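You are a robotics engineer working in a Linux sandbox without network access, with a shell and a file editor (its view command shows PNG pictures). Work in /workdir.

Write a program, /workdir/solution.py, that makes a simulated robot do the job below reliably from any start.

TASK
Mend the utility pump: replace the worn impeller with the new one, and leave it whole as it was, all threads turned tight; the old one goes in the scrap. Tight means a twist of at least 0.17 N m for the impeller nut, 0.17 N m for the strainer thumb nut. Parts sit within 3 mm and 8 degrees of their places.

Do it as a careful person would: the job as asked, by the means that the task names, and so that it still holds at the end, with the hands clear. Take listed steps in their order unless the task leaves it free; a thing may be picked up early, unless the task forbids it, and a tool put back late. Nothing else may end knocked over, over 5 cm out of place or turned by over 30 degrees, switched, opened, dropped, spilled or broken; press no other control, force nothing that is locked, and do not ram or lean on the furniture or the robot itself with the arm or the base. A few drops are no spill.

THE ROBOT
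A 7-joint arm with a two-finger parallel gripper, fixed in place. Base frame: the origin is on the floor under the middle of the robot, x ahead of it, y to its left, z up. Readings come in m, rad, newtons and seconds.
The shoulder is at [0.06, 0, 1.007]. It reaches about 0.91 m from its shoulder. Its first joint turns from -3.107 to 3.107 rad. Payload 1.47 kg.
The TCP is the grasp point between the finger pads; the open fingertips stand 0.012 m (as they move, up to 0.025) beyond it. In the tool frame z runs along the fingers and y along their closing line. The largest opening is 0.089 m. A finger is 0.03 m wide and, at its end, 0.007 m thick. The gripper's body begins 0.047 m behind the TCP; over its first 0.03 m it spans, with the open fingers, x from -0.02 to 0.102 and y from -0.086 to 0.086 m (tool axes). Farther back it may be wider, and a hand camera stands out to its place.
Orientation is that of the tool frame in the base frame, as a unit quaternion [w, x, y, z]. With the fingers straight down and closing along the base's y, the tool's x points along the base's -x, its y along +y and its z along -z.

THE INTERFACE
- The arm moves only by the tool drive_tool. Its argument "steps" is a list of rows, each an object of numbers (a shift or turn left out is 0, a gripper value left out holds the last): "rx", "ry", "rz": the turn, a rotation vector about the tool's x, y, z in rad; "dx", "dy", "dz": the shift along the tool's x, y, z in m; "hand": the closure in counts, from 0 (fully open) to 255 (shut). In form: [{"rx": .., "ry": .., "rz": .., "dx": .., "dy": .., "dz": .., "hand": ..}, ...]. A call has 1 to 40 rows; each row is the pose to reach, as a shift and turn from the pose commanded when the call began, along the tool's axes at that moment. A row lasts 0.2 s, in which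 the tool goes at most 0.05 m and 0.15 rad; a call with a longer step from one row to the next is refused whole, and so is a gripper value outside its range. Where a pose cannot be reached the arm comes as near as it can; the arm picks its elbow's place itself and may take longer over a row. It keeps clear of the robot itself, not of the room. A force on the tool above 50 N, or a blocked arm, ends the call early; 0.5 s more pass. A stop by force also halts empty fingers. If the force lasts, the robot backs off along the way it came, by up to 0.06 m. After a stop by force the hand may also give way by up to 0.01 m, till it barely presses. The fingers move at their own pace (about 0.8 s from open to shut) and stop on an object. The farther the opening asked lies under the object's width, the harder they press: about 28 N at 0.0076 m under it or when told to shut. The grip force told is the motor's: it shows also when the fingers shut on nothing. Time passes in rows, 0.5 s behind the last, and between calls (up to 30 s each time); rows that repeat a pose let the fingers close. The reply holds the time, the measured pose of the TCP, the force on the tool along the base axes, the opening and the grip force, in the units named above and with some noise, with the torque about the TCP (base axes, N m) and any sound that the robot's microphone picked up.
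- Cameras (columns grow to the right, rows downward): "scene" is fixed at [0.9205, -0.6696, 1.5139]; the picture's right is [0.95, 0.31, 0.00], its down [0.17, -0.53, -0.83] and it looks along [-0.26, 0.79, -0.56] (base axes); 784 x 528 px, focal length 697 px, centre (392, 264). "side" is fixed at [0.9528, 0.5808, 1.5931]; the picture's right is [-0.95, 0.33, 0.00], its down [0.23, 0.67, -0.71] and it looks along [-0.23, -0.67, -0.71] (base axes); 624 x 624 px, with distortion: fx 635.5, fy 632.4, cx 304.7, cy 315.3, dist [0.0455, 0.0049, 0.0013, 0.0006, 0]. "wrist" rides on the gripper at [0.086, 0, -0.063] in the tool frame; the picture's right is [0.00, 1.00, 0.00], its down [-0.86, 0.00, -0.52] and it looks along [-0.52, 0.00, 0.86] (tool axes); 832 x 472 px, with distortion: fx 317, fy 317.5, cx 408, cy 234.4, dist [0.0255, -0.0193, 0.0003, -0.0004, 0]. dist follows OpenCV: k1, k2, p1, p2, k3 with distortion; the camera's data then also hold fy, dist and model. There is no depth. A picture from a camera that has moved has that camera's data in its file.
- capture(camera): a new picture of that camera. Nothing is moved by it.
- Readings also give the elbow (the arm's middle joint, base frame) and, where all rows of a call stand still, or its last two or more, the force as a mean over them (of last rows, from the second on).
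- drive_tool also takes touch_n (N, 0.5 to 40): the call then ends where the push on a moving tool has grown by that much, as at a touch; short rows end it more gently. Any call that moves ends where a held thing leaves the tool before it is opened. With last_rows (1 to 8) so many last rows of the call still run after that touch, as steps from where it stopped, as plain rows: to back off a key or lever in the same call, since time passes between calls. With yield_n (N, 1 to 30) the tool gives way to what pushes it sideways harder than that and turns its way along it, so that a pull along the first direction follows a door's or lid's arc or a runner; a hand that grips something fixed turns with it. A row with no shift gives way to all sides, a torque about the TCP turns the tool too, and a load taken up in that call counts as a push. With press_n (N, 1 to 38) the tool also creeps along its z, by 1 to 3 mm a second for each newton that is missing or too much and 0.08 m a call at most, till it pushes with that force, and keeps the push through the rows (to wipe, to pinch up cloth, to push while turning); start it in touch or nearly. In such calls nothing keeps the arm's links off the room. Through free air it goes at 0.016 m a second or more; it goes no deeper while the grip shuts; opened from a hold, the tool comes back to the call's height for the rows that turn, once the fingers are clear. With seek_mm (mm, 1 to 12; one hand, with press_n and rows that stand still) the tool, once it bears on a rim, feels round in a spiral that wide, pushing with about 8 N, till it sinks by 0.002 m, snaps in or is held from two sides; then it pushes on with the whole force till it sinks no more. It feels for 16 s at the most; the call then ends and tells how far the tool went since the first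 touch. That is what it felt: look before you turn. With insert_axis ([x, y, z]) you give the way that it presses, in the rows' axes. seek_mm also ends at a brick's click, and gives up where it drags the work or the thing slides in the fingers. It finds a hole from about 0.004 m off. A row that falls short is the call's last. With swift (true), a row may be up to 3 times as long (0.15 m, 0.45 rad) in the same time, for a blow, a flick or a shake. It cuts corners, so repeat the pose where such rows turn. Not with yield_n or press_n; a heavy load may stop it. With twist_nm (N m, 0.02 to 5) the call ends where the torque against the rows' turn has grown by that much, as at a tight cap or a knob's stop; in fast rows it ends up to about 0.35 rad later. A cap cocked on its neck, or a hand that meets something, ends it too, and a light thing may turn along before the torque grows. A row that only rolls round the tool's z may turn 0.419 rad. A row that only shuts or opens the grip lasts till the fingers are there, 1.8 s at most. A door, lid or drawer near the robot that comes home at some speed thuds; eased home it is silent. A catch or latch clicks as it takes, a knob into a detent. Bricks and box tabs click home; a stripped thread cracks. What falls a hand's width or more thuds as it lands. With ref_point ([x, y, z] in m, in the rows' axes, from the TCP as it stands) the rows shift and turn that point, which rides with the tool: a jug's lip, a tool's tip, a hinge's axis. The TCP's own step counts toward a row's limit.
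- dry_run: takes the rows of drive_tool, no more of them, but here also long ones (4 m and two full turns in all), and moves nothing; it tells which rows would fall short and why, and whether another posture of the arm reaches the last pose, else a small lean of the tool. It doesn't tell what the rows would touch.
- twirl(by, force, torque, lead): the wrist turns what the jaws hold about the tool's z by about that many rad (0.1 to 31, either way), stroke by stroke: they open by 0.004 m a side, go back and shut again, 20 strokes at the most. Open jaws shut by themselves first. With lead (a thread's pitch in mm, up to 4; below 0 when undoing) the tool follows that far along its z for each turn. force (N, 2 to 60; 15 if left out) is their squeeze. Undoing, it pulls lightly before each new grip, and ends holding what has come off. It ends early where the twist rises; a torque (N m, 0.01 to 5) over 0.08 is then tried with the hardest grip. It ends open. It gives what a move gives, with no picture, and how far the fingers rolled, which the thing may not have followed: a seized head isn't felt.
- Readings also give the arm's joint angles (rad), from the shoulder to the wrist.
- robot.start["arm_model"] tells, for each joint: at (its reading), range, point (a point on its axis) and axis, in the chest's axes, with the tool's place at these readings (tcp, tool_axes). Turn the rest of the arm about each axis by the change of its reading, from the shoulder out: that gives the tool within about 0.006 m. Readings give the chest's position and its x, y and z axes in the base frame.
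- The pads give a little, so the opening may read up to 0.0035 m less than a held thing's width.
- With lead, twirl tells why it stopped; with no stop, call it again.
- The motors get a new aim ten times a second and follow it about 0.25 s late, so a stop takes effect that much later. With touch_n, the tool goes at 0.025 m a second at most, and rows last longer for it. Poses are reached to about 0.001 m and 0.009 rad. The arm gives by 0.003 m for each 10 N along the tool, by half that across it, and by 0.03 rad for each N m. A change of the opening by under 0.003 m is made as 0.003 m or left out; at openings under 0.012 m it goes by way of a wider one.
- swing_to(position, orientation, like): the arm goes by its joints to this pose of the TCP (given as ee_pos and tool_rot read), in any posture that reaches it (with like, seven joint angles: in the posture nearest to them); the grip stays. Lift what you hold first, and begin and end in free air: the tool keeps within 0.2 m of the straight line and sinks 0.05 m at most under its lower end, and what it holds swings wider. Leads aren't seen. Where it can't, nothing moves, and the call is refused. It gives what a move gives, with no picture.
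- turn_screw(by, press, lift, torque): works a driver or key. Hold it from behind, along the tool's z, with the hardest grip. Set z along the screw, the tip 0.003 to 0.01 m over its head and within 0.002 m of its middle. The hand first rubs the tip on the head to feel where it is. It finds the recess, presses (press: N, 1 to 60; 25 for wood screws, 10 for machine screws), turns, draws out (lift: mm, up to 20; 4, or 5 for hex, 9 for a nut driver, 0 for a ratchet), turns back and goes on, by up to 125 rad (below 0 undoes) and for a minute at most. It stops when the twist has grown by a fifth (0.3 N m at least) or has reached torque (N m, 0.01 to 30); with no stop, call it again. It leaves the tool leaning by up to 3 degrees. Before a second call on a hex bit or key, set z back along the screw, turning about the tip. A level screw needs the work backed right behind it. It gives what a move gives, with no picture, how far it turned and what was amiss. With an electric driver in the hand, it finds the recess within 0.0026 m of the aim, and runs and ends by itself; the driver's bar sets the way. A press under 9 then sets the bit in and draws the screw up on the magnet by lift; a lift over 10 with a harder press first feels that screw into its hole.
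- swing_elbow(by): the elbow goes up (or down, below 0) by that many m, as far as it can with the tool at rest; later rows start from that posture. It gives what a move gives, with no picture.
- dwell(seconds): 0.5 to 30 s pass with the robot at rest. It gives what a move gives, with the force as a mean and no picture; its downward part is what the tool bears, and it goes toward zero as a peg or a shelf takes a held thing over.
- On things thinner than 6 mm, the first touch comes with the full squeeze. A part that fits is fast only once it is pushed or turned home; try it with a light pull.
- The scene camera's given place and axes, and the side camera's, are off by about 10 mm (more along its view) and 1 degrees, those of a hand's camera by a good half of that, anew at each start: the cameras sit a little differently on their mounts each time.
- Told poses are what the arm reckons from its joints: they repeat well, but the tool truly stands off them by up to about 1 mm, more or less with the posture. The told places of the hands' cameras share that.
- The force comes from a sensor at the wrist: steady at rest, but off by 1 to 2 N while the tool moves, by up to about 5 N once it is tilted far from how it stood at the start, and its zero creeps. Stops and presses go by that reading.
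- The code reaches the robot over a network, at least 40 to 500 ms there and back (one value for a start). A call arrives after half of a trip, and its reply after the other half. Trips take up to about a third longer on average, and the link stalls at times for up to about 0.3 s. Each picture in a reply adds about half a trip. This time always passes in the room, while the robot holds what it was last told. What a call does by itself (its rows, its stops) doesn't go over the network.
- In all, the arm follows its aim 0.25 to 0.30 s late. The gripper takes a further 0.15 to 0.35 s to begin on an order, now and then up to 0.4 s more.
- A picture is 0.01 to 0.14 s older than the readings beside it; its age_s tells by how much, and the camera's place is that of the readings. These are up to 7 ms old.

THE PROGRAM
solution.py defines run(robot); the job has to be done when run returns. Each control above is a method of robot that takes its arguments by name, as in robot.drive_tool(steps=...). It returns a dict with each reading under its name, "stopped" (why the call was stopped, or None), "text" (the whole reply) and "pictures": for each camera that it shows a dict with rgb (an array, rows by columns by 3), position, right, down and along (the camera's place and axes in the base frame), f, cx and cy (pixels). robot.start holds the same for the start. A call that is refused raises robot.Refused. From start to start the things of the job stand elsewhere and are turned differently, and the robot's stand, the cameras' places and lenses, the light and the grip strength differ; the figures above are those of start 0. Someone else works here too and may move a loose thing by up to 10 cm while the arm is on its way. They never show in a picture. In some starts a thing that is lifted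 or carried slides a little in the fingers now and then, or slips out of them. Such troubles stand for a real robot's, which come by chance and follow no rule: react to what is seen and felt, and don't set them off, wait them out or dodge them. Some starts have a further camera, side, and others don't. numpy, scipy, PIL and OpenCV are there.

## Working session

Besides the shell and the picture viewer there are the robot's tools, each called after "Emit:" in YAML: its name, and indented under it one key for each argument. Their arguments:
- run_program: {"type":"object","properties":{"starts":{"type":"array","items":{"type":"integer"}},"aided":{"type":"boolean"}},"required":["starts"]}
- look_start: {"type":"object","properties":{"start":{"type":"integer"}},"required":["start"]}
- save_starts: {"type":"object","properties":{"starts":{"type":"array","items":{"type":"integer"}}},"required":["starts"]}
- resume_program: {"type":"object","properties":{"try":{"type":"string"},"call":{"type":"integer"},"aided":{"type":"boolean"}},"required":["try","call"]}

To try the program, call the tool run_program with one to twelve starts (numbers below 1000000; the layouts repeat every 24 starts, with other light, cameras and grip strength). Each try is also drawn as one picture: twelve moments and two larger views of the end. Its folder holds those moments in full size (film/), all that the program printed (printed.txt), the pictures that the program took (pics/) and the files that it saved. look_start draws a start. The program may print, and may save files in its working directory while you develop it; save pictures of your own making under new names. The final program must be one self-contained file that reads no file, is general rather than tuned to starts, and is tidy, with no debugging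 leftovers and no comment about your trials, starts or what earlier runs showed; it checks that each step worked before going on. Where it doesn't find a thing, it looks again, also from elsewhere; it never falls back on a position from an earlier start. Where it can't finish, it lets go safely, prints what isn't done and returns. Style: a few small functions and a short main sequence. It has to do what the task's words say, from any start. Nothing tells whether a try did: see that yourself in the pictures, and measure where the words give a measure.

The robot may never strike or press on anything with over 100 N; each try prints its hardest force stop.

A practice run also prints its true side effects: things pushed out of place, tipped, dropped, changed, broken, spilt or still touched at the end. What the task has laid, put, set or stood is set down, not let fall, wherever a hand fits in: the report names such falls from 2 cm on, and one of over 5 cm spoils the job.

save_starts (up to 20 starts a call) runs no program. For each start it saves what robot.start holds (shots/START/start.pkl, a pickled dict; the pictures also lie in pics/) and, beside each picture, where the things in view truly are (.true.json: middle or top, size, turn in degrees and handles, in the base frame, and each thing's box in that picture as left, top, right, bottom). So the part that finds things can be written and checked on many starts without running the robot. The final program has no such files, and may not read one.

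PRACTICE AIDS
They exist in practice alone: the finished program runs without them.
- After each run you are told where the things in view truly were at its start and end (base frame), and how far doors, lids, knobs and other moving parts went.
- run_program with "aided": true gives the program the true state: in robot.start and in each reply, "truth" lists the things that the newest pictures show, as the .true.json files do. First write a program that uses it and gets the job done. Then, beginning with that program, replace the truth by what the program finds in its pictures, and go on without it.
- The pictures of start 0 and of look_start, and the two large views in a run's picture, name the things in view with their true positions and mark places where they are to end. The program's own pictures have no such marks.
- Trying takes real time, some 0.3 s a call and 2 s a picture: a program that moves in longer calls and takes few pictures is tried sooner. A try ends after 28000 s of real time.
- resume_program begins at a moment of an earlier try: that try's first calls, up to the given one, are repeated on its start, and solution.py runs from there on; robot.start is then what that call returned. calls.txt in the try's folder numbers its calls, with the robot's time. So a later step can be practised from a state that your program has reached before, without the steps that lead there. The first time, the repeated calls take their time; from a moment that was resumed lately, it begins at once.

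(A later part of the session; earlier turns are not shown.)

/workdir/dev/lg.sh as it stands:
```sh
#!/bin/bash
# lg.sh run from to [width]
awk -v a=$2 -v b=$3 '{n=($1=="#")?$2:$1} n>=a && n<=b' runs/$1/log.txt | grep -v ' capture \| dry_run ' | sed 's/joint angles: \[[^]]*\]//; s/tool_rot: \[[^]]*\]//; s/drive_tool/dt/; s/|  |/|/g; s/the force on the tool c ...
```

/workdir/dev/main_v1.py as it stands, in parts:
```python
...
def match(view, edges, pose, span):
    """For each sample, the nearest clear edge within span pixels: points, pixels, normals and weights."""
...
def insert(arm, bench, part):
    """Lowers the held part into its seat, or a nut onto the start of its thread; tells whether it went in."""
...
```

Emit:
run_program:
  starts: [27,28,29,34,38,41,32,33,35,36,42,46]
  aided: true

```text
start 27: the program ran to its end; ended at 1517 s after 315 calls; force stops 0; side effects: none; picture: runs/017_start27/film.png
truly, at the start (base frame, m): new impeller middle [0.457, 0.277, 0.753], turned 26.0 degrees; suction plate middle [0.559, 0.389, 0.881], turned -45.0 degrees; strainer foot middle [0.559, 0.389, 0.897], turned -45.0 degrees; strainer thumb nut middle [0.519, 0.429, 0.912], turned -45.0 degrees; strainer thumb nut middle [0.598, 0.349, 0.912], turned -45.0 degrees; scrap top [0.624, 0.173, 0.744], turned -109.0 degrees
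truly, at the end (base frame, m): new impeller middle [0.559, 0.389, 0.867], turned 76.0 degrees; suction plate middle [0.559, 0.389, 0.881], turned -45.0 degrees; strainer foot middle [0.559, 0.389, 0.897], turned -45.0 degrees; strainer thumb nut middle [0.519, 0.429, 0.912], turned -65.0 degrees; strainer thumb nut middle [0.598, 0.349, 0.912], turned -68.0 degrees; worn impeller middle [0.624, 0.172, 0.757], turned -45.0 degrees; scrap top [0.624, 0.173, 0.744], turned -109.0 degrees; pump leaflet middle [0.817, 0.414, 0.873], turned -50.0 degrees; scrap tray middle [0.624, 0.173, 0.752], turned -109.0 degrees
The pump is mended and the worn impeller is in the scrap tray.
43 inspect new impeller 0.15; 54 inspect new impeller 0.77
real 1948 s, cpu 33 s

start 28: the program ran to its end; ended at 1657 s after 393 calls; force stops 0; side effects: none; picture: runs/017_start28/film.png
truly, at the start (base frame, m): new impeller middle [0.551, 0.103, 0.753], turned -36.0 degrees; suction plate middle [0.559, 0.318, 0.881], turned -45.0 degrees; strainer foot middle [0.559, 0.318, 0.897], turned -45.0 degrees; strainer thumb nut middle [0.519, 0.358, 0.912], turned -45.0 degrees; strainer thumb nut middle [0.598, 0.279, 0.912], turned -45.0 degrees; scrap top [0.764, 0.141, 0.744], turned -45.0 degrees
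truly, at the end (base frame, m): new impeller middle [0.559, 0.319, 0.867], turned -45.0 degrees; suction plate middle [0.559, 0.318, 0.881], turned -45.0 degrees; strainer foot middle [0.558, 0.319, 0.897], turned -45.0 degrees; strainer thumb nut middle [0.519, 0.358, 0.912], turned -63.0 degrees; strainer thumb nut middle [0.598, 0.279, 0.912], turned -67.0 degrees; worn impeller middle [0.767, 0.141, 0.757], turned -91.0 degrees; scrap top [0.765, 0.14, 0.744], turned -45.0 degrees; scrap tray middle [0.765, 0.14, 0.752], turned -45.0 degrees
The pump is mended and the worn impeller is in the scrap tray.
45 inspect new impeller 0.66; 143 left the tool: worn impeller ['search', 'locate_tray']; 156 inspect worn impeller 0.16; 192 inspect worn impeller 0.54; 193 choose worn impeller
real 2158 s, cpu 46 s

start 29: the program ran to its end; ended at 1582 s after 327 calls; force stops 0; side effects: none; picture: runs/017_start29/film.png
truly, at the start (base frame, m): new impeller middle [0.566, 0.195, 0.753], turned -120.0 degrees; suction plate middle [0.594, 0.354, 0.881], turned -45.0 degrees; strainer foot middle [0.594, 0.354, 0.897], turned -45.0 degrees; strainer thumb nut middle [0.554, 0.393, 0.912], turned -45.0 degrees; strainer thumb nut middle [0.634, 0.314, 0.912], turned -45.0 degrees; scrap top [0.655, 0.054, 0.744], turned 80.0 degrees
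truly, at the end (base frame, m): new impeller middle [0.595, 0.354, 0.867], turned -105.0 degrees; suction plate middle [0.594, 0.354, 0.881], turned 135.0 degrees; strainer foot middle [0.594, 0.353, 0.897], turned -45.0 degrees; strainer thumb nut middle [0.554, 0.393, 0.912], turned -64.0 degrees; strainer thumb nut middle [0.634, 0.314, 0.912], turned -69.0 degrees; worn impeller middle [0.656, 0.053, 0.757], turned -45.0 degrees; scrap top [0.655, 0.054, 0.744], turned 80.0 degrees; pump leaflet middle [0.939, 0.359, 0.873], turned -35.0 degrees
The pump is mended and the worn impeller is in the scrap tray.
43 inspect new impeller 0.67; 202 reach_for FALSE suction plate; 217 inspect suction plate 0.81
real 2061 s, cpu 36 s

start 34: the program ran to its end; ended at 874 s after 213 calls; force stops 0; side effects: none; picture: runs/017_start34/film.png
truly, at the start (base frame, m): new impeller middle [0.686, -0.029, 0.753], turned 79.0 degrees; suction plate middle [0.594, 0.283, 0.881], turned -45.0 degrees; strainer foot middle [0.594, 0.283, 0.897], turned -45.0 degrees; strainer thumb nut middle [0.554, 0.322, 0.912], turned -45.0 degrees; strainer thumb nut middle [0.634, 0.243, 0.912], turned -45.0 degrees; scrap top [0.799, 0.106, 0.744], turned -45.0 degrees
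truly, at the end (base frame, m): new impeller middle [0.686, -0.029, 0.753], turned 79.0 degrees; suction plate middle [0.568, 0.046, 0.751], turned -45.0 degrees; inlet filter sleeve middle [0.66, 0.141, 0.752], turned -87.0 degrees; strainer foot middle [0.358, 0.362, 0.763], turned -46.0 degrees; impeller nut middle [0.554, 0.244, 0.877], turned -45.0 degrees; strainer thumb nut middle [0.503, 0.415, 0.747], turned -45.0 degrees; strainer thumb nut middle [0.429, 0.271, 0.747], turned -45.0 degrees; worn impeller middle [0.439, 0.478, 0.753], turned -45.0 degrees; scrap top [0.799, 0.106, 0.744], turned -45.0 degrees
Stopped, because the worn impeller is out of reach. Not done: scrap the worn impeller, fit the new impeller, fit the impeller nut, fit the suction plate, fit the filter sleeve, fit the strainer foot, fit the right thumb nut, fit the left thumb nut.
41 inspect new impeller 0.12; 55 inspect new impeller 0.68; 111 left the tool: filter sleeve ['travel', 'set_down']; 124 inspect filter sleeve 0.87
real 1096 s, cpu 30 s

start 38: the program ran to its end; ended at 1530 s after 338 calls; force stops 0; side effects: none; picture: runs/017_start38/film.png
truly, at the start (base frame, m): new impeller middle [0.695, 0.074, 0.753], turned -41.0 degrees; suction plate middle [0.488, 0.389, 0.881], turned -45.0 degrees; strainer foot middle [0.488, 0.389, 0.897], turned -45.0 degrees; strainer thumb nut middle [0.448, 0.429, 0.912], turned -45.0 degrees; strainer thumb nut middle [0.528, 0.349, 0.912], turned -45.0 degrees; scrap top [0.593, 0.243, 0.744], turned 40.0 degrees
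truly, at the end (base frame, m): new impeller middle [0.488, 0.389, 0.867], turned -44.0 degrees; suction plate middle [0.489, 0.388, 0.881], turned -45.0 degrees; strainer foot middle [0.487, 0.389, 0.897], turned -45.0 degrees; strainer thumb nut middle [0.448, 0.429, 0.912], turned 116.0 degrees; strainer thumb nut middle [0.528, 0.349, 0.912], turned -68.0 degrees; worn impeller middle [0.592, 0.242, 0.757], turned -45.0 degrees; scrap top [0.593, 0.243, 0.744], turned 40.0 degrees; scrap tray middle [0.593, 0.243, 0.752], turned 40.0 degrees
The pump is mended and the worn impeller is in the scrap tray.
43 inspect new impeller 0.18; 68 inspect new impeller 0.55
real 1958 s, cpu 37 s

start 41: the program ran to its end; ended at 1511 s after 304 calls; force stops 0; side effects: none; picture: runs/017_start41/film.png
truly, at the start (base frame, m): new impeller middle [0.433, -0.364, 0.753], turned -98.0 degrees; suction plate middle [0.47, -0.22, 0.881], turned -90.0 degrees; strainer foot middle [0.47, -0.22, 0.897], turned -90.0 degrees; strainer thumb nut middle [0.47, -0.164, 0.912], turned -90.0 degrees; strainer thumb nut middle [0.47, -0.276, 0.912], turned -90.0 degrees; scrap top [0.49, -0.49, 0.744], turned -90.0 degrees
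truly, at the end (base frame, m): new impeller middle [0.47, -0.221, 0.867], turned -30.0 degrees; suction plate middle [0.471, -0.219, 0.881], turned -90.0 degrees; strainer foot middle [0.471, -0.219, 0.897], turned -90.0 degrees; strainer thumb nut middle [0.47, -0.164, 0.912], turned -103.0 degrees; strainer thumb nut middle [0.47, -0.276, 0.912], turned -130.0 degrees; worn impeller middle [0.49, -0.489, 0.757], turned 45.0 degrees; scrap top [0.49, -0.49, 0.744], turned -90.0 degrees; scrap tray middle [0.49, -0.49, 0.752], turned -90.0 degrees
The pump is mended and the worn impeller is in the scrap tray.
42 inspect new impeller 0.74
real 1954 s, cpu 29 s

start 32: the program ran to its end; ended at 1624 s after 366 calls; force stops 0; side effects: none; picture: runs/017_start32/film.png
truly, at the start (base frame, m): new impeller middle [0.53, 0.042, 0.753], turned 43.0 degrees; suction plate middle [0.453, 0.354, 0.881], turned -45.0 degrees; strainer foot middle [0.453, 0.354, 0.897], turned -45.0 degrees; strainer thumb nut middle [0.413, 0.393, 0.912], turned -45.0 degrees; strainer thumb nut middle [0.492, 0.314, 0.912], turned -45.0 degrees; scrap top [0.658, 0.177, 0.744], turned -45.0 degrees
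truly, at the end (base frame, m): new impeller middle [0.452, 0.353, 0.867], turned 16.0 degrees; suction plate middle [0.453, 0.354, 0.881], turned -45.0 degrees; strainer foot middle [0.452, 0.354, 0.897], turned -45.0 degrees; strainer thumb nut middle [0.413, 0.393, 0.912], turned -80.0 degrees; strainer thumb nut middle [0.492, 0.314, 0.912], turned -94.0 degrees; worn impeller middle [0.657, 0.176, 0.757], turned 90.0 degrees; scrap top [0.658, 0.177, 0.744], turned -45.0 degrees; scrap tray middle [0.658, 0.177, 0.752], turned -45.0 degrees
The pump is mended and the worn impeller is in the scrap tray.
43 inspect new impeller 0.12; 57 inspect new impeller 0.62; 225 left the tool: suction plate ['rise', 'travel']; 239 left the tool: suction plate ['travel', 'insert']; 251 inspect suction plate 0.67; 328 seek right thumb nut
real 2124 s, cpu 45 s

start 33: the program ran to its end; ended at 1617 s after 322 calls; force stops 0; side effects: none; picture: runs/017_start33/film.png
truly, at the start (base frame, m): new impeller middle [0.352, 0.174, 0.753], turned 25.0 degrees; suction plate middle [0.488, 0.318, 0.881], turned -45.0 degrees; strainer foot middle [0.488, 0.318, 0.897], turned -45.0 degrees; strainer thumb nut middle [0.448, 0.358, 0.912], turned -45.0 degrees; strainer thumb nut middle [0.528, 0.279, 0.912], turned -45.0 degrees; scrap top [0.693, 0.141, 0.744], turned -45.0 degrees
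truly, at the end (base frame, m): new impeller middle [0.488, 0.319, 0.867], turned 16.0 degrees; suction plate middle [0.488, 0.318, 0.881], turned -45.0 degrees; strainer foot middle [0.488, 0.318, 0.897], turned -45.0 degrees; strainer thumb nut middle [0.448, 0.358, 0.912], turned -66.0 degrees; strainer thumb nut middle [0.528, 0.279, 0.912], turned -67.0 degrees; worn impeller middle [0.693, 0.143, 0.757], turned 90.0 degrees; scrap top [0.693, 0.141, 0.744], turned -45.0 degrees; pump leaflet middle [0.809, 0.379, 0.873], turned -55.0 degrees; scrap tray middle [0.693, 0.141, 0.752], turned -45.0 degrees
The pump is mended and the worn impeller is in the scrap tray.
43 inspect new impeller 0.12; 54 inspect new impeller 0.76
real 2065 s, cpu 33 s

start 35: the program ran to its end; ended at 1595 s after 331 calls; force stops 0; side effects: none; picture: runs/017_start35/film.png
truly, at the start (base frame, m): new impeller middle [0.448, 0.172, 0.753], turned -153.0 degrees; suction plate middle [0.488, 0.389, 0.881], turned -45.0 degrees; strainer foot middle [0.488, 0.389, 0.897], turned -45.0 degrees; strainer thumb nut middle [0.448, 0.429, 0.912], turned -45.0 degrees; strainer thumb nut middle [0.528, 0.349, 0.912], turned -45.0 degrees; scrap top [0.693, 0.212, 0.744], turned -45.0 degrees; scrap tray middle [0.693, 0.212, 0.752], turned -45.0 degrees
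truly, at the end (base frame, m): new impeller middle [0.488, 0.39, 0.867], turned -165.0 degrees; suction plate middle [0.488, 0.391, 0.881], turned -45.0 degrees; strainer foot middle [0.488, 0.389, 0.897], turned -45.0 degrees; strainer thumb nut middle [0.448, 0.429, 0.912], turned 116.0 degrees; strainer thumb nut middle [0.528, 0.349, 0.912], turned -71.0 degrees; worn impeller middle [0.692, 0.213, 0.757], turned 90.0 degrees; scrap top [0.693, 0.212, 0.744], turned -45.0 degrees; scrap tray middle [0.693, 0.212, 0.752], turned -45.0 degrees
The pump is mended and the worn impeller is in the scrap tray.
43 inspect new impeller 0.61; 86 left the tool: strainer foot ['rise', 'travel']; 247 seek filter sleeve
real 2116 s, cpu 30 s

start 36: the program ran to its end; ended at 1602 s after 332 calls; force stops 0; side effects: none; picture: runs/017_start36/film.png
truly, at the start (base frame, m): new impeller middle [0.537, 0.044, 0.753], turned -24.0 degrees; suction plate middle [0.559, 0.247, 0.881], turned -45.0 degrees; strainer foot middle [0.559, 0.247, 0.897], turned -45.0 degrees; strainer thumb nut middle [0.519, 0.287, 0.912], turned -45.0 degrees; strainer thumb nut middle [0.598, 0.208, 0.912], turned -45.0 degrees; scrap top [0.68, 0.121, 0.744], turned -177.0 degrees
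truly, at the end (base frame, m): new impeller middle [0.558, 0.247, 0.867], turned -44.0 degrees; suction plate middle [0.559, 0.248, 0.881], turned -45.0 degrees; strainer foot middle [0.559, 0.249, 0.897], turned -45.0 degrees; strainer thumb nut middle [0.519, 0.287, 0.912], turned -79.0 degrees; strainer thumb nut middle [0.598, 0.208, 0.912], turned -89.0 degrees; worn impeller middle [0.681, 0.123, 0.757], turned -105.0 degrees; scrap top [0.68, 0.121, 0.744], turned -177.0 degrees; scrap tray middle [0.68, 0.121, 0.752], turned -177.0 degrees
The pump is mended and the worn impeller is in the scrap tray.
43 inspect new impeller 0.74; 82 left the tool: strainer foot ['rise', 'travel']; 95 inspect strainer foot 0.62; 193 seek new impeller
real 2059 s, cpu 38 s

start 42: the program ran to its end; ended at 1615 s after 319 calls; force stops 0; side effects: none; picture: runs/017_start42/film.png
truly, at the start (base frame, m): new impeller middle [0.257, 0.353, 0.753], turned 20.0 degrees; suction plate middle [0.17, 0.52, 0.881], turned 0.0 degrees; strainer foot middle [0.17, 0.52, 0.897], turned 0.0 degrees; strainer thumb nut middle [0.114, 0.52, 0.912], turned 0.0 degrees; strainer thumb nut middle [0.226, 0.52, 0.912], turned 0.0 degrees; scrap top [0.327, 0.477, 0.744], turned -180.0 degrees; scrap tray middle [0.327, 0.477, 0.752], turned -180.0 degrees
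truly, at the end (base frame, m): new impeller middle [0.17, 0.52, 0.867], turned -59.0 degrees; suction plate middle [0.169, 0.521, 0.881], turned 0.0 degrees; strainer foot middle [0.171, 0.52, 0.897], turned -1.0 degrees; strainer thumb nut middle [0.114, 0.52, 0.912], turned -30.0 degrees; strainer thumb nut middle [0.226, 0.52, 0.912], turned -40.0 degrees; worn impeller middle [0.325, 0.478, 0.757], turned 0.0 degrees; scrap top [0.327, 0.477, 0.744], turned -180.0 degrees; scrap tray middle [0.327, 0.477, 0.752], turned -180.0 degrees; pump leaflet middle [0.418, 0.752, 0.873], turned -13.0 degrees
The pump is mended and the worn impeller is in the scrap tray.
43 inspect new impeller 0.76; 206 left the tool: suction plate ['rise', 'travel']
real 2137 s, cpu 30 s

start 46: the program ran to its end; ended at 1538 s after 434 calls; force stops 0; side effects: none; picture: runs/017_start46/film.png
truly, at the start (base frame, m): new impeller middle [0.486, 0.211, 0.753], turned -120.0 degrees; suction plate middle [0.523, 0.354, 0.881], turned -45.0 degrees; strainer foot middle [0.523, 0.354, 0.897], turned -45.0 degrees; strainer thumb nut middle [0.484, 0.393, 0.912], turned -45.0 degrees; strainer thumb nut middle [0.563, 0.314, 0.912], turned -45.0 degrees; scrap top [0.728, 0.177, 0.744], turned -45.0 degrees
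truly, at the end (base frame, m): new impeller middle [0.524, 0.353, 0.868], turned -104.0 degrees; suction plate middle [0.56, 0.093, 0.751], turned -45.0 degrees; inlet filter sleeve middle [0.432, 0.485, 0.752], turned -15.0 degrees; strainer foot middle [0.287, 0.432, 0.763], turned -45.0 degrees; impeller nut middle [0.511, 0.322, 0.867], turned 74.0 degrees; strainer thumb nut middle [0.616, 0.222, 0.747], turned -15.0 degrees; strainer thumb nut middle [0.564, 0.211, 0.747], turned 75.0 degrees; worn impeller middle [0.728, 0.177, 0.757], turned 90.0 degrees; scrap top [0.728, 0.177, 0.744], turned -45.0 degrees; pump leaflet middle [0.863, 0.352, 0.873], turned -34.0 degrees
Stopped, because the impeller nut is not to be seen. Not done: fit the impeller nut, fit the suction plate, fit the filter sleeve, fit the strainer foot, fit the right thumb nut, fit the left thumb nut.
43 inspect new impeller 0.66; 193 tighten FALSE impeller nut; 206 inspect impeller nut 0.33; 213 inspect impeller nut 0.32; 237 inspect impeller nut 0.35; 246 inspect impeller nut 0.49; 268 inspect impeller nut 0.28; 275 inspect impeller nut 0.30; 283 inspect impeller nut 0.32; 289 inspect impeller nut 0.30; 297 inspect impeller nut 0.30; 304 inspect impeller nut 0.26; 310 inspect impeller nut 0.24; 311 choose impeller nut; 315 reach_for FALSE impeller nut; 329 inspect impeller nut 0.39; 338 inspect impeller nut 0.30; 348 inspect impeller nut 0.29; 369 inspect impeller nut 0.33; 389 inspect impeller nut 0.26; 396 inspect impeller nut 0.26; 405 inspect impeller nut 0.28; 413 inspect impeller 
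real 1874 s, cpu 167 s
```

```bash
cd /workdir; F='s/| force: \[[^]]*\] | //'; dev/lg.sh 017_start46 166 250 270 | sed "s/impeller nut/IN/; $F" | grep -v 'look_at'; echo; dev/lg.sh 017_start46 300 330 270 | sed "s/impeller nut/IN/; $F" | grep -v 'look_at'
```

```text
166 dt [new impeller] set_fingers<take  :: t: 869.1 | [0.4863, 0.2118, 0.7814]  width: 0.0216 | force: 27.9 | 
167 dt [new impeller] move<rise<travel<insert  :: t: 872.0 | [0.487, 0.2114, 0.9786]  width: 0.0216 | force: 27.9 | 
168 dt [new impeller] move<travel<insert<fit  :: t: 873.6 | [0.5239, 0.3538, 0.9767]  width: 0.0216 | force: 27.7 | 
# 169 held [-1.1, -0.8, -0.9, 45.3, 4.7, 17.3] agr 0.58 true-est [-0.1, 1.0, 0.7] tilt 0
170 dt [new impeller] move<insert<fit  :: t: 875.0 | [0.5246, 0.3541, 0.9764]  width: 0.0216 | force: 27.7 | 
171 dt [new impeller] feel<insert<fit  :: t: 879.4 | [0.5245, 0.3535, 0.8954]  width: 0.0216 | force: 28.1 | stopped in row 3: touch
172 dt [new impeller] set_fingers<fit  :: t: 880.7 | [0.5244, 0.3535, 0.8953]  width: 0.0384 | force: 0.1 | 
173 dt [new impeller] move<rise<search<is_seen  :: t: 882.4 | [0.5248, 0.3544, 0.9848]  width: 0.0384 | force: 0.1 | 
174 dt [new impeller] move<search<is_seen<fit  :: t: 883.4 | [0.524, 0.3531, 0.9844]  width: 0.0384 | force: 0.0 | 
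# 175 confirm ok at [523.7, 353.4, 853.7] y-45 t0@-90 :: 0.68 [523.8, 352.8, 853.7] y-43 t0@-90 / 0.00 None true-est [0.2, 0.2, 0.3] tilt 0
# 177 confirm ok at [484.8, 314.1, 869.7] y-45 t0@-90 :: 0.69 [484.3, 314.3, 869.7] y-45 t0@-90 / 0.47 [483.4, 313.7, 883.7] y-45 t180@-90 true-est [-0.3, -0.3, 0.3] tilt 0
# 178 choose IN cost 0.00 crowd 0.00 [484.3, 314.3, 895.7] y45 t0@-90 regrip None
179 dt [IN] move<travel<reach_for  :: t: 886.8 | [0.4842, 0.3149, 0.966]  width: 0.0384 | force: 0.0 | 
180 dt [IN] feel<reach_for  :: t: 887.7 | [0.4845, 0.3139, 0.9658]  width: 0.0384 | force: 0.1 | 
# 181 confirm ok at [484.3, 314.3, 869.7] y-45 t0@-90 :: 0.64 [484.3, 314.5, 869.7] y-45 t0@-90 / 0.40 [483.0, 313.4, 883.7] y-45 t180@-90 true-est [-0.3, -0.5, 0.3] tilt 0
182 dt [IN] feel<reach_for  :: t: 890.7 | [0.4846, 0.3143, 0.9207]  width: 0.0384 | force: 0.1 | 
# 183 confirm ok at [484.3, 314.5, 869.7] y-45 t0@-90 :: 0.74 [484.5, 314.0, 869.7] y-45 t0@-90 / 0.52 [474.9, 305.6, 880.4] y-45 t77@41 true-est [-0.5, 0.0, 0.3] tilt 0
184 dt [IN] feel<reach_for  :: t: 892.9 | [0.4845, 0.3149, 0.8958]  width: 0.0384 | force: 0.1 | 
185 dt [IN] set_fingers<take  :: t: 894.4 | [0.4845, 0.3149, 0.8954]  width: 0.02 | force: 27.8 | 
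186 dt [IN] move<rise<travel<insert  :: t: 896.2 | [0.4842, 0.3145, 0.9784]  width: 0.02 | force: 28.0 | 
187 dt [IN] move<travel<insert<fit  :: t: 897.5 | [0.5246, 0.3531, 0.9773]  width: 0.02 | force: 28.5 | 
# 188 held [-1.7, -1.0, -0.7, 0.0, -2.7, 31.2] agr 0.78 true-est [0.9, 0.9, 1.4] tilt 1
189 dt [IN] move<insert<fit  :: t: 898.9 | [0.5248, 0.3545, 0.9778]  width: 0.02 | force: 27.5 | 
190 dt [IN] feel<insert<fit  :: t: 902.5 | [0.5253, 0.3544, 0.9147]  width: 0.02 | force: 27.4 | stopped in row 2: touch
191 dt [IN] set_fingers<fit  :: t: 904.1 | [0.5254, 0.3545, 0.9149]  width: 0.0372 | force: 0.1 | 
192 dt [IN] move<tighten<fit  :: t: 905.0 | [0.5238, 0.3535, 0.913]  width: 0.0372 | force: 0.1 | 
193 twirl [IN] twirl<tighten<fit {'by': 31, 'lead': 1.0, 'force': 30, 'torque': 0.25} :: t: 946.5 | [0.5236, 0.3534, 0.9116]  width: 0.0112 | force: 0.1 | fingers rolled: 3.491 | strokes: 5 | stopped: it turns too hard, or the strok
# 193 tighten FALSE IN
# 196 confirm NONE at [523.7, 353.4, 879.7] y-45 t0@-90 :: 0.43 [528.4, 357.1, 879.7] y-45 t0@-90 / 0.45 [526.8, 356.1, 893.7] y-45 t180@-90 true-est [0.3, -0.4, -18.7] tilt 4
197 dt [IN] set_fingers<hunt<locate  :: t: 952.2 | [0.5239, 0.3532, 0.9805]  width: 0.0876 | force: 0.0 | 
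# 206 inspect IN 0.33 at [614.6, 228.5, 753.7] -> [618.9, 224.2, 753.7] y-45 t0@-90 :: 0.33 [618.9, 224.2, 753.7] y-45 t0@-90 / 0.51 [614.7, 222.1, 741.1] y-45 t5@-5 true-est [-2.9, -2.2, -13.7] tilt 0
# 213 inspect IN 0.32 at [523.7, 353.4, 879.7] -> [546.0, 339.0, 878.4] y-45 t91@-269 :: 0.32 [546.0, 339.0, 878.4] y-45 t91@-269 / 0.52 [523.0, 353.2, 867.3] y-45 t4@-12 true-est [-21.9, 7.0, -10.3] tilt 4
# 237 inspect IN 0.35 at [561.1, 207.1, 753.7] -> [570.4, 210.5, 753.7] y-45 t0@-90 :: 0.35 [570.4, 210.5, 753.7] y-45 t0@-90 / 0.54 [561.6, 212.2, 742.4] y-45 t13@-35 true-est [-6.4, 0.5, -13.7] tilt 0
# 246 inspect IN 0.49 at [726.0, 177.3, 769.7] -> [727.9, 177.0, 776.8] y-45 t180@-90 :: 0.40 [728.4, 176.3, 783.7] y-45 t180@-90 / 0.72 [725.9, 177.9, 760.0] y-45 t9@-24 true-est [0.1, 0.0, -12.8] tilt 0

# 304 inspect IN 0.26 at [647.5, 402.8, 1009.7] -> [645.4, 373.0, 750.4] y-45 t92@-204 :: 0.26 [645.4, 373.0, 750.4] y-45 t92@-204 / 0.26 [674.7, 426.0, 999.9] y-45 t94@-113 true-est [-23.0, -153.8, -3.1] tilt 0
# 310 inspect IN 0.24 at [585.1, 445.0, 1009.7] -> [565.5, 427.6, 750.4] y-45 t93@41 :: 0.24 [565.5, 427.6, 750.4] y-45 t93@41 / 0.26 [568.4, 424.6, 1027.2] y-45 t142@-191 true-est [-138.7, 52.8, 2.0] tilt 0
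# 311 choose IN cost 2.34 crowd 0.09 [719.1, 168.2, 789.2] y45 t60@-135 regrip -26
312 dt [IN] set_fingers<reach_for  :: t: 1243.7 | [0.5856, 0.4445, 1.11]  width: 0.0372 | force: 0.1 | 
313 dt [IN] move<travel<reach_for  :: t: 1248.3 | [0.7189, 0.1673, 1.0576]  width: 0.0372 | force: 0.1 | 
314 dt [IN] feel<reach_for  :: t: 1257.0 | [0.7178, 0.169, 0.8588]  width: 0.0372 | force: 0.1 | 
# 315 confirm NONE at [727.9, 177.0, 776.8] y-45 t180@-90 :: 0.63 [726.6, 176.2, 776.8] y-45 t180@-90 / 0.84 [726.5, 176.0, 762.8] y-45 t0@-90 true-est [0.1, 0.0, -12.8] tilt 0
# 315 reach_for FALSE IN
# 318 confirm NONE at [727.9, 177.0, 776.8] y-45 t180@-90 :: 0.46 [727.6, 178.0, 776.8] y-45 t180@-90 / 0.54 [728.1, 178.6, 762.8] y-45 t0@-90 true-est [0.1, 0.0, -12.8] tilt 0
319 dt [IN] set_fingers<hunt<locate  :: t: 1264.2 | [0.7272, 0.1767, 0.9749]  width: 0.0868 | force: 0.2 | 
# 329 inspect IN 0.39 at [727.9, 177.0, 762.8] -> [728.2, 177.7, 777.1] y-45 t180@-90 :: 0.35 [728.5, 177.4, 783.7] y-45 t180@-90 / 0.58 [727.1, 179.1, 759.1] y-45 t8@-59 true-est [-0.2, -0.7, -13.1] tilt 0
```

```bash
cd /workdir && F='s/| force: \[[^]]*\] | //'; dev/lg.sh 017_start34 155 215 230 | sed "$F"; grep dry_run runs/017_start34/log.txt | sed -n '14,18p' | cut -c1-420
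```

```text
# 155 confirm ok at [568.2, 45.3, 739.5] y-45 t0@-90 :: 0.83 [567.4, 45.5, 739.5] y-45 t0@-90 / 0.00 None true-est [0.6, 0.5, 0.5] tilt 0
# 156 choose impeller nut cost 0.00 crowd 6.86 [594.2, 282.0, 905.5] y45 t0@-90 regrip None
157 dt [impeller nut] set_fingers<reach_for  :: t: 625.3 | [0.5678, 0.0447, 0.8396]  width: 0.0372 | force: 0.1 | 
158 dt [impeller nut] move<rise<travel<reach_for  :: t: 627.3 | [0.5684, 0.0447, 0.9774]  width: 0.0372 | force: 0.1 | 
159 dt [impeller nut] move<travel<reach_for  :: t: 629.9 | [0.5948, 0.2806, 0.9792]  width: 0.0372 | force: 0.2 | 
160 dt [impeller nut] feel<reach_for  :: t: 634.2 | [0.5935, 0.2835, 0.905]  width: 0.0372 | force: 0.1 | 
161 twirl [impeller nut] twirl<take {'by': -31, 'lead': -1.0, 'force': 30} :: t: 707.2 | [0.5945, 0.2824, 0.9069]  width: 0.0312 | force: 0.1 | fingers rolled: -15.376 | strokes: 7
162 twirl [impeller nut] twirl<take {'by': -31, 'lead': -1.0, 'force': 30} :: t: 781.8 | [0.5947, 0.2824, 0.9096]  width: 0.0312 | force: 0.1 | fingers rolled: -15.708 | strokes: 6
163 twirl [impeller nut] twirl<take {'by': -31, 'lead': -1.0, 'force': 30} :: t: 828.2 | [0.5944, 0.2817, 0.9155]  width: 0.0204 | force: 27.9 | fingers rolled: -9.425 | strokes: 4 | stopped: it has co
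# 164 choose impeller nut cost 0.00 crowd 0.00 [554.4, 242.6, 895.5] y45 t0@-90 regrip None
165 dt [impeller nut] move<rise<travel<set_down  :: t: 829.2 | [0.5945, 0.2819, 0.9316]  width: 0.0204 | force: 28.1 | 
166 dt [impeller nut] move<travel<set_down<park  :: t: 833.8 | [0.5575, 0.2459, 0.931]  width: 0.0204 | force: 27.9 | 
167 dt [impeller nut] move<travel<set_down<park  :: t: 834.8 | [0.5551, 0.2426, 0.9322]  width: 0.0204 | force: 28.1 | 
168 dt [impeller nut] feel<set_down<park  :: t: 837.2 | [0.5539, 0.2433, 0.8949]  width: 0.0204 | force: 27.7 | stopped in row 2: touch
169 dt [impeller nut] set_fingers<set_down<park  :: t: 838.6 | [0.5539, 0.2433, 0.8949]  width: 0.0372 | force: 0.0 | 
170 dt [impeller nut] move<rise<set_down<park  :: t: 840.0 | [0.5539, 0.2426, 0.9662]  width: 0.0372 | force: 0.0 | 
# 171 confirm ok at [554.4, 242.6, 869.5] y-45 t0@-90 :: 0.76 [553.6, 243.0, 869.5] y-45 t0@-90 / 0.53 [552.5, 241.8, 883.5] y-45 t180@-90 true-est [0.4, 1.0, 0.5] tilt 0
# 172 choose worn impeller cost 0.00 crowd 7.17 [594.2, 282.0, 895.0] y45 t0@-90 regrip None
173 dt [worn impeller] move<rise<travel<reach_for  :: t: 841.3 | [0.554, 0.2427, 0.9768]  width: 0.0372 | force: 0.0 | 
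174 dt [worn impeller] move<travel<reach_for  :: t: 842.4 | [0.5947, 0.2819, 0.9776]  width: 0.0372 | force: 0.1 | 
175 dt [worn impeller] feel<reach_for  :: t: 846.3 | [0.5941, 0.2823, 0.8948]  width: 0.0372 | force: 0.2 | 
176 dt [worn impeller] set_fingers<take  :: t: 847.5 | [0.594, 0.2823, 0.8951]  width: 0.0204 | force: 28.0 | 
177 dt [worn impeller] move<rise<search<locate_tray  :: t: 849.3 | [0.5934, 0.2825, 0.9995]  width: 0.0204 | force: 27.7 | 
178 dt [worn impeller] move<search<locate_tray<set_down  :: t: 852.2 | [0.7988, 0.1048, 0.9996]  width: 0.0204 | force: 27.4 | 
180 dt [worn impeller] move<search<locate_tray<set_down  :: t: 855.5 | [0.7997, 0.1046, 1.0793]  width: 0.0204 | force: 28.0 | 
# 206 choose worn impeller cost 0.00 crowd 0.00 [439.7, 477.3, 781.0] y45 t0@-90 regrip None
207 dt [worn impeller] move<travel<set_down<park  :: t: 862.8 | [0.4403, 0.4769, 0.9818]  width: 0.0204 | force: 27.6 | 
208 dt [worn impeller] move<set_down<park<withdraw  :: t: 865.0 | [0.4397, 0.4777, 0.8359]  width: 0.0204 | force: 28.1 | 
209 dt [worn impeller] feel<set_down<park<withdraw  :: t: 868.3 | [0.4405, 0.478, 0.7812]  width: 0.0204 | force: 27.5 | stopped in row 2: touch
210 dt [worn impeller] set_fingers<set_down<park<withdraw  :: t: 869.5 | [0.4396, 0.4778, 0.7808]  width: 0.0384 | force: 0.2 | 
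211 dt [worn impeller] move<rise<set_down<park  :: t: 870.9 | [0.4395, 0.4775, 0.8513]  width: 0.0384 | force: 0.1 | 
# 212 confirm ok at [439.7, 477.3, 739.5] y-45 t0@-90 :: 0.73 [439.4, 478.2, 739.5] y-45 t0@-90 / 0.00 None true-est [-0.4, -0.2, 0.5] tilt 0
213 dt [] move<rise<withdraw  :: t: 874.3 | [0.441, 0.4769, 1.0899]  width: 0.0384 | force: 0.0 | 
164 dry_run [impeller nut] can_reach<choose<set_down<park<handle  :: every row is in reach
172 dry_run [worn impeller] can_reach<choose<reach_for<handle  :: every row is in reach
182 dry_run [worn impeller] can_reach<choose<set_down<scrap<handle  :: would fall short: row 9, 10 (row 9: the arm is stretched; short by 0.018 m and 0.035 rad; no clear posture reaches the last pose from here; it does with the tool turned by [0.367, -0.367, 0.0] rad about the base axes)
183 dry_run [worn impeller] can_reach<choose<set_down<scrap<handle  :: would fall short: row 9, 10 (row 9: the arm is stretched; short by 0.021 m and 0.035 rad; no clear posture reaches the last pose from here; it does with the tool turned by [0.0, -0.524, 0.0] rad about the base axes)
184 dry_run [worn impeller] can_reach<choose<set_down<scrap<handle  :: would fall short: row 6, 7, 9, 10 (row 6: joint 7 at its end (1 is at the shoulder); short by 0.002 m and 0.576 rad; no clear posture reaches the last pose from here; it does with the tool turned by [0.14, -0.506, 0.0] rad about the base axes)
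```

```bash
cd /workdir && cat > dev/ins.py <<'EOF'
import sys,re,glob,numpy as np,collections
SE={'impeller nut':.146+.026,'left thumb nut':.171+.026,'right thumb nut':.171+.026,'new impeller':.114+.0415,'suction plate':.16,'filter sleeve':.16,'strainer foot':.134+.058}
out=collections.defaultdict(list)
for f in sorted(sum([glob.glob(f'runs/{p}*/log.txt') for p in sys.argv[1:]],[])):
    z0=None; pick=None
    for l in open(f):
        m=re.match(r'# \d+ pump (\[.*?\])',l)
        if m: z0=eval(m[1])[2]/1000
        m=re.match(r'# (\d+) held (\[.*?\]) agr (\S+) true-est (\[.*?\])',l)
        if m: held=m; row=None
        m=re.match(r'(\d+) drive_tool \[(.*?)\] (drive<feel|seek)<insert.*ee_pos: (\[.*?\])',l)
        if m:
            if row is None:
                row=[f[5:-8],held[1],'held',str(eval(held[2])[:3]),held[3],'err',held[4],'|']; out[m[2].replace('left ','').replace('right ','')].append(row)
            row.append(('S' if m[3]=='seek' else '')+'%.1f'%((eval(m[4])[2]-z0-SE[m[2]])*1e3))
for k,L in out.items():
    print(k)
    for r in L: print('  ',' '.join(r))
EOF
python dev/ins.py 017; grep -h ' seek<' runs/017*/log.txt | sed 's/joint angles: \[[^]]*\]//; s/tool_rot: \[[^]]*\]//' | cut -c1-600; grep -n "def insert" -A22 dev/main_v1.py
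```

```text
new impeller
   017_start27 175 held [-0.9, -0.7, -0.7] 0.55 err [0.5, 0.6, 0.6] | 0.2
   017_start28 253 held [-0.1, 0.1, -0.3] 0.58 err [-0.6, 1.0, -0.4] | -0.0
   017_start29 164 held [0.3, -0.6, 1.4] 0.55 err [-1.6, 1.1, -0.3] | -1.7
   017_start32 184 held [-0.2, -0.2, -0.6] 0.54 err [-0.6, 0.7, 0.2] | 0.5
   017_start33 181 held [-0.4, -0.7, -0.4] 0.55 err [1.3, 0.5, 0.5] | 0.1
   017_start35 180 held [-1.0, 0.3, -0.0] 0.58 err [1.4, -0.2, -0.4] | -0.7
   017_start36 189 held [-0.4, -1.8, -1.4] 0.55 err [-0.3, 0.7, 0.1] | 8.0 6.8 S0.5
   017_start38 197 held [-1.4, -1.3, -0.3] 0.53 err [-1.6, 0.7, -0.3] | -0.2
   017_start41 163 held [-1.2, 0.1, -0.0] 0.56 err [-0.3, -0.6, -0.9] | 0.3
   017_start42 165 held [-0.0, 0.1, 0.9] 0.53 err [0.6, 0.6, 0.6] | -0.9
   017_start46 169 held [-1.1, -0.8, -0.9] 0.58 err [-0.1, 1.0, 0.7] | 0.2
impeller nut
   017_start27 194 held [-0.2, -0.2, -1.0] 0.63 err [0.0, 0.5, -0.4] | 0.7
   017_start28 272 held [0.6, 0.2, 0.5] 0.64 err [-1.3, -0.3, -1.8] | 0.6
   017_start29 183 held [0.2, -0.6, -0.0] 0.65 err [-0.9, 0.5, -1.3] | 0.0
   017_start32 203 held [0.4, 0.5, 0.9] 0.67 err [-1.9, -1.1, -0.9] | 0.3
   017_start33 200 held [-0.5, -0.5, 0.6] 0.57 err [0.3, -0.3, -0.1] | -0.4
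   017_start35 199 held [-0.4, 0.5, 0.0] 0.66 err [0.8, -0.7, -1.4] | 0.6
   017_start36 210 held [0.1, -0.5, -0.5] 0.51 err [-0.3, 1.2, -0.7] | -0.1
   017_start38 216 held [0.0, 0.5, 1.2] 0.60 err [-1.5, -0.7, -1.5] | 0.0
   017_start41 182 held [-0.4, 0.1, 0.3] 0.68 err [0.3, 0.2, -0.9] | 0.2
   017_start42 184 held [-0.2, -0.5, 0.1] 0.61 err [0.6, -0.1, -0.0] | 2.1
   017_start46 188 held [-1.7, -1.0, -0.7] 0.78 err [0.9, 0.9, 1.4] | 3.0
suction plate
   017_start27 218 held [0.2, -0.4, 0.5] 0.58 err [-0.2, 0.0, 0.2] | -0.4
   017_start28 296 held [0.4, 0.4, 0.1] 0.60 err [-0.8, -0.6, -0.7] | 0.6
   017_start29 230 held [0.1, -0.3, -0.2] 0.69 err [-1.6, 0.5, -1.4] | 0.3
   017_start32 264 held [0.1, -0.3, -0.1] 0.64 err [-1.2, -1.0, -0.4] | 0.6
   017_start33 224 held [-0.0, 0.1, 0.0] 0.59 err [1.3, -0.5, 0.3] | 0.3
   017_start35 223 held [-0.2, 0.2, 0.1] 0.63 err [-0.2, -1.6, -1.1] | 0.0
   017_start36 234 held [0.2, -0.1, -0.3] 0.72 err [0.1, -0.1, 0.0] | 0.3
   017_start38 240 held [-0.5, 0.2, -4.1] 0.54 err [-1.6, -1.0, -0.7] | 4.5
   017_start41 206 held [0.1, 0.1, 0.6] 0.69 err [-0.1, 0.2, -0.8] | -0.2
   017_start42 221 held [0.1, -0.1, -0.7] 0.59 err [0.7, -0.2, -0.2] | 1.1
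filter sleeve
   017_start27 238 held [-0.7, -0.8, 0.2] 0.65 err [-0.1, 0.8, -1.3] | -0.1
   017_start28 316 held [-0.2, -0.1, 0.3] 0.54 err [-0.7, -0.1, -1.1] | 0.1
   017_start29 250 held [0.2, -0.4, 0.2] 0.71 err [-0.9, -0.3, -0.5] | 0.0
   017_start32 284 held [-0.4, -0.7, -0.3] 0.56 err [0.3, -0.2, 0.4] | 0.0
   017_start33 244 held [-0.5, -0.4, -0.5] 0.65 err [1.1, 0.5, 1.3] | 0.7
   017_start35 243 held [-0.5, 0.2, 0.3] 0.62 err [0.5, -1.1, 0.7] | 15.4 13.4 S-4.3
   017_start36 254 held [0.2, -0.2, -0.6] 0.70 err [-0.0, -0.1, 0.8] | 0.1
   017_start38 260 held [-0.5, 0.2, 0.2] 0.55 err [-0.6, -0.5, -0.6] | -0.1
   017_start41 227 held [0.1, -0.0, 6.2] 0.85 err [0.2, -0.7, 0.4] | -3.9
   017_start42 241 held [-0.2, -0.1, 0.2] 0.61 err [1.4, -0.9, -0.3] | -0.1
strainer foot
   017_start27 258 held [0.6, 0.1, 0.6] 0.80 err [0.1, 0.2, 0.1] | -0.3
   017_start28 336 held [0.6, 0.1, 1.3] 0.80 err [-1.3, -0.6, -1.6] | -0.9
   017_start29 270 held [0.5, -0.2, 0.1] 0.85 err [-0.3, -0.7, -0.2] | 0.0
   017_start32 304 held [1.1, -0.1, -0.3] 0.81 err [-0.2, 0.0, 0.6] | 1.1
   017_start33 264 held [0.6, 0.3, 0.5] 0.80 err [-0.1, 0.2, -0.4] | 0.1
   017_start35 274 held [-0.5, 0.0, -3.1] 0.85 err [0.4, -1.2, -1.4] | 3.3
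   017_start36 274 held [0.2, -0.7, -0.6] 0.83 err [1.0, 0.2, 1.9] | 0.4
   017_start38 280 held [-0.2, -0.4, -7.2] 0.79 err [-1.4, -0.4, -0.2] | 7.6
   017_start41 247 held [-0.2, -0.1, 0.1] 0.86 err [0.2, 0.1, -0.6] | 0.4
   017_start42 261 held [-0.2, -0.3, 0.8] 0.80 err [1.3, -0.6, -0.2] | -0.3
thumb nut
   017_start27 278 held [0.3, 0.2, -0.5] 0.67 err [-1.1, 0.4, -0.4] | 0.5
   017_start27 302 held [0.0, 0.3, 0.8] 0.72 err [0.1, 0.1, 0.0] | -0.3
   017_start28 356 held [0.5, 0.4, 0.6] 0.75 err [-1.2, -0.3, -0.9] | 0.1
   017_start28 380 held [0.2, 0.2, 0.7] 0.66 err [-0.7, -0.9, -0.7] | -0.3
   017_start29 290 held [-0.5, -0.8, 0.6] 0.73 err [-0.5, -0.3, -0.6] | 0.2
   017_start29 314 held [-0.2, -0.4, -0.4] 0.66 err [0.2, -0.7, -0.7] | 0.5
   017_start32 324 held [-1.2, -1.2, -0.9] 0.71 err [1.2, 1.0, 1.3] | 5.5 5.5 S-0.2
   017_start32 351 held [-0.3, -0.2, 0.4] 0.77 err [-0.2, 0.5, -0.1] | 0.0
   017_start33 284 held [0.0, -0.1, 0.4] 0.64 err [-0.2, -0.4, -0.4] | -0.3
   017_start33 308 held [-0.7, -0.5, 0.8] 0.63 err [-0.1, 0.4, -0.3] | 4.6 -0.6
   017_start35 294 held [-0.6, 0.8, -0.1] 0.68 err [0.1, -1.4, -1.2] | 1.0
   017_start35 318 held [-0.3, 0.2, 0.2] 0.77 err [0.4, -1.6, -1.8] | 0.6
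   017_start36 294 held [-0.5, -0.9, -0.3] 0.84 err [-0.2, -0.3, 0.3] | 0.2
   017_start36 319 held [-0.3, -0.9, -0.2] 0.62 err [0.9, 0.7, 1.2] | -0.5
   017_start38 300 held [-0.5, 0.6, 0.1] 0.69 err [-1.0, -0.3, -1.7] | 0.3
   017_start38 325 held [0.5, 0.8, 0.4] 0.69 err [-1.5, -0.3, -1.9] | 0.1
   017_start41 267 held [-0.9, 0.0, 0.6] 0.73 err [-0.8, -0.1, -0.5] | 0.2
   017_start41 291 held [-0.2, -0.0, 0.3] 0.74 err [0.3, -0.1, -0.7] | 0.2
   017_start42 282 held [-0.0, -0.4, -0.5] 0.79 err [1.3, 0.2, 0.1] | 1.1
   017_start42 306 held [-0.0, -0.3, 1.6] 0.65 err [1.3, -1.0, -1.4] | 0.0
328 drive_tool [right thumb nut] seek<insert<fit<handle {'press_n': 8, 'seek_mm': 3} :: t: 1250.2 | ee_pos: [0.4921, 0.3136, 0.9366] |  | force: [-0.8, 0.3, -0.5] | torque: [0.01, -0.14, 0.0] | grip_width: 0.022 | grip_force: 27.3 |  | the tool went since the first touch: [-0.0011, -0.0009, -0.0059] | stopped in row 3: it sank and bears again, or is held from two sides; the commanded pose is now the measured one
247 drive_tool [filter sleeve] seek<insert<fit<handle {'press_n': 8, 'seek_mm': 3} :: t: 1152.0 | ee_pos: [0.4877, 0.3918, 0.896] |  | force: [-1.1, 0.1, 2.4] | torque: [-0.23, -0.05, -0.07] | grip_width: 0.0567 | grip_force: 16.3 |  | the tool went since the first touch: [-0.0016, 0.0016, -0.0038] | stopped in row 3: it sank and bears again, or is held from two sides; the commanded pose is now the measured one
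193 drive_tool [new impeller] seek<insert<fit<handle {'press_n': 8, 'seek_mm': 3} :: t: 918.5 | ee_pos: [0.5582, 0.2487, 0.8958] |  | force: [0.4, -0.1, -0.4] | torque: [-0.01, -0.04, 0.01] | grip_width: 0.0204 | grip_force: 27.5 |  | the tool went since the first touch: [-0.0008, -0.0009, -0.0003] | stopped in row 3: it sank and bears again, or is held from two sides; the commanded pose is now the measured one
775:def insert(arm, bench, part):
776-    """Lowers the held part into its seat, or a nut onto the start of its thread; tells whether it went in."""
777-    kind = part.kind
778-    arm.move(at_height(part.seat, bench.clear + kind.hold), wrist_yaw(part.seat[3] + np.pi / 2, part.seat))
779-    held = find_held(arm.look(), kind, make_pose(arm.position - kind.hold * UP, arm.yaw - np.pi / 2))
780-    entry = part.seat[:3] + THREAD_LENGTH * kind.threaded * UP
781-    goal, yaw = entry + arm.position - held[:3], arm.yaw + wrap(part.seat[3] - held[3])
782-    goal[2] = max(goal[2], entry[2] + fingertip(arm.width))
783-    arm.move(at_height(goal, arm.position[2]), yaw)
784-    for attempt in range(5):
785-        if attempt % 3 == 2:
786-            arm.seek()
787-        else:
788-            arm.feel(at_height(arm.position if attempt > 2 else goal, goal[2] - 0.005), yaw)
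789-        if arm.position[2] < goal[2] + 0.003:
790-            return apart(arm.position, goal) < 0.005
791-    return False
792-
793-
794-def tighten(arm, part):
795-    """Runs a nut down its thread; tells whether it came tight, and only after the thread's whole length."""
796-    arm.move(part.seat[:3] + (THREAD_LENGTH + part.kind.hold) * UP)
797-    report, turns = arm.twirl(1, torque=TIGHT)
```

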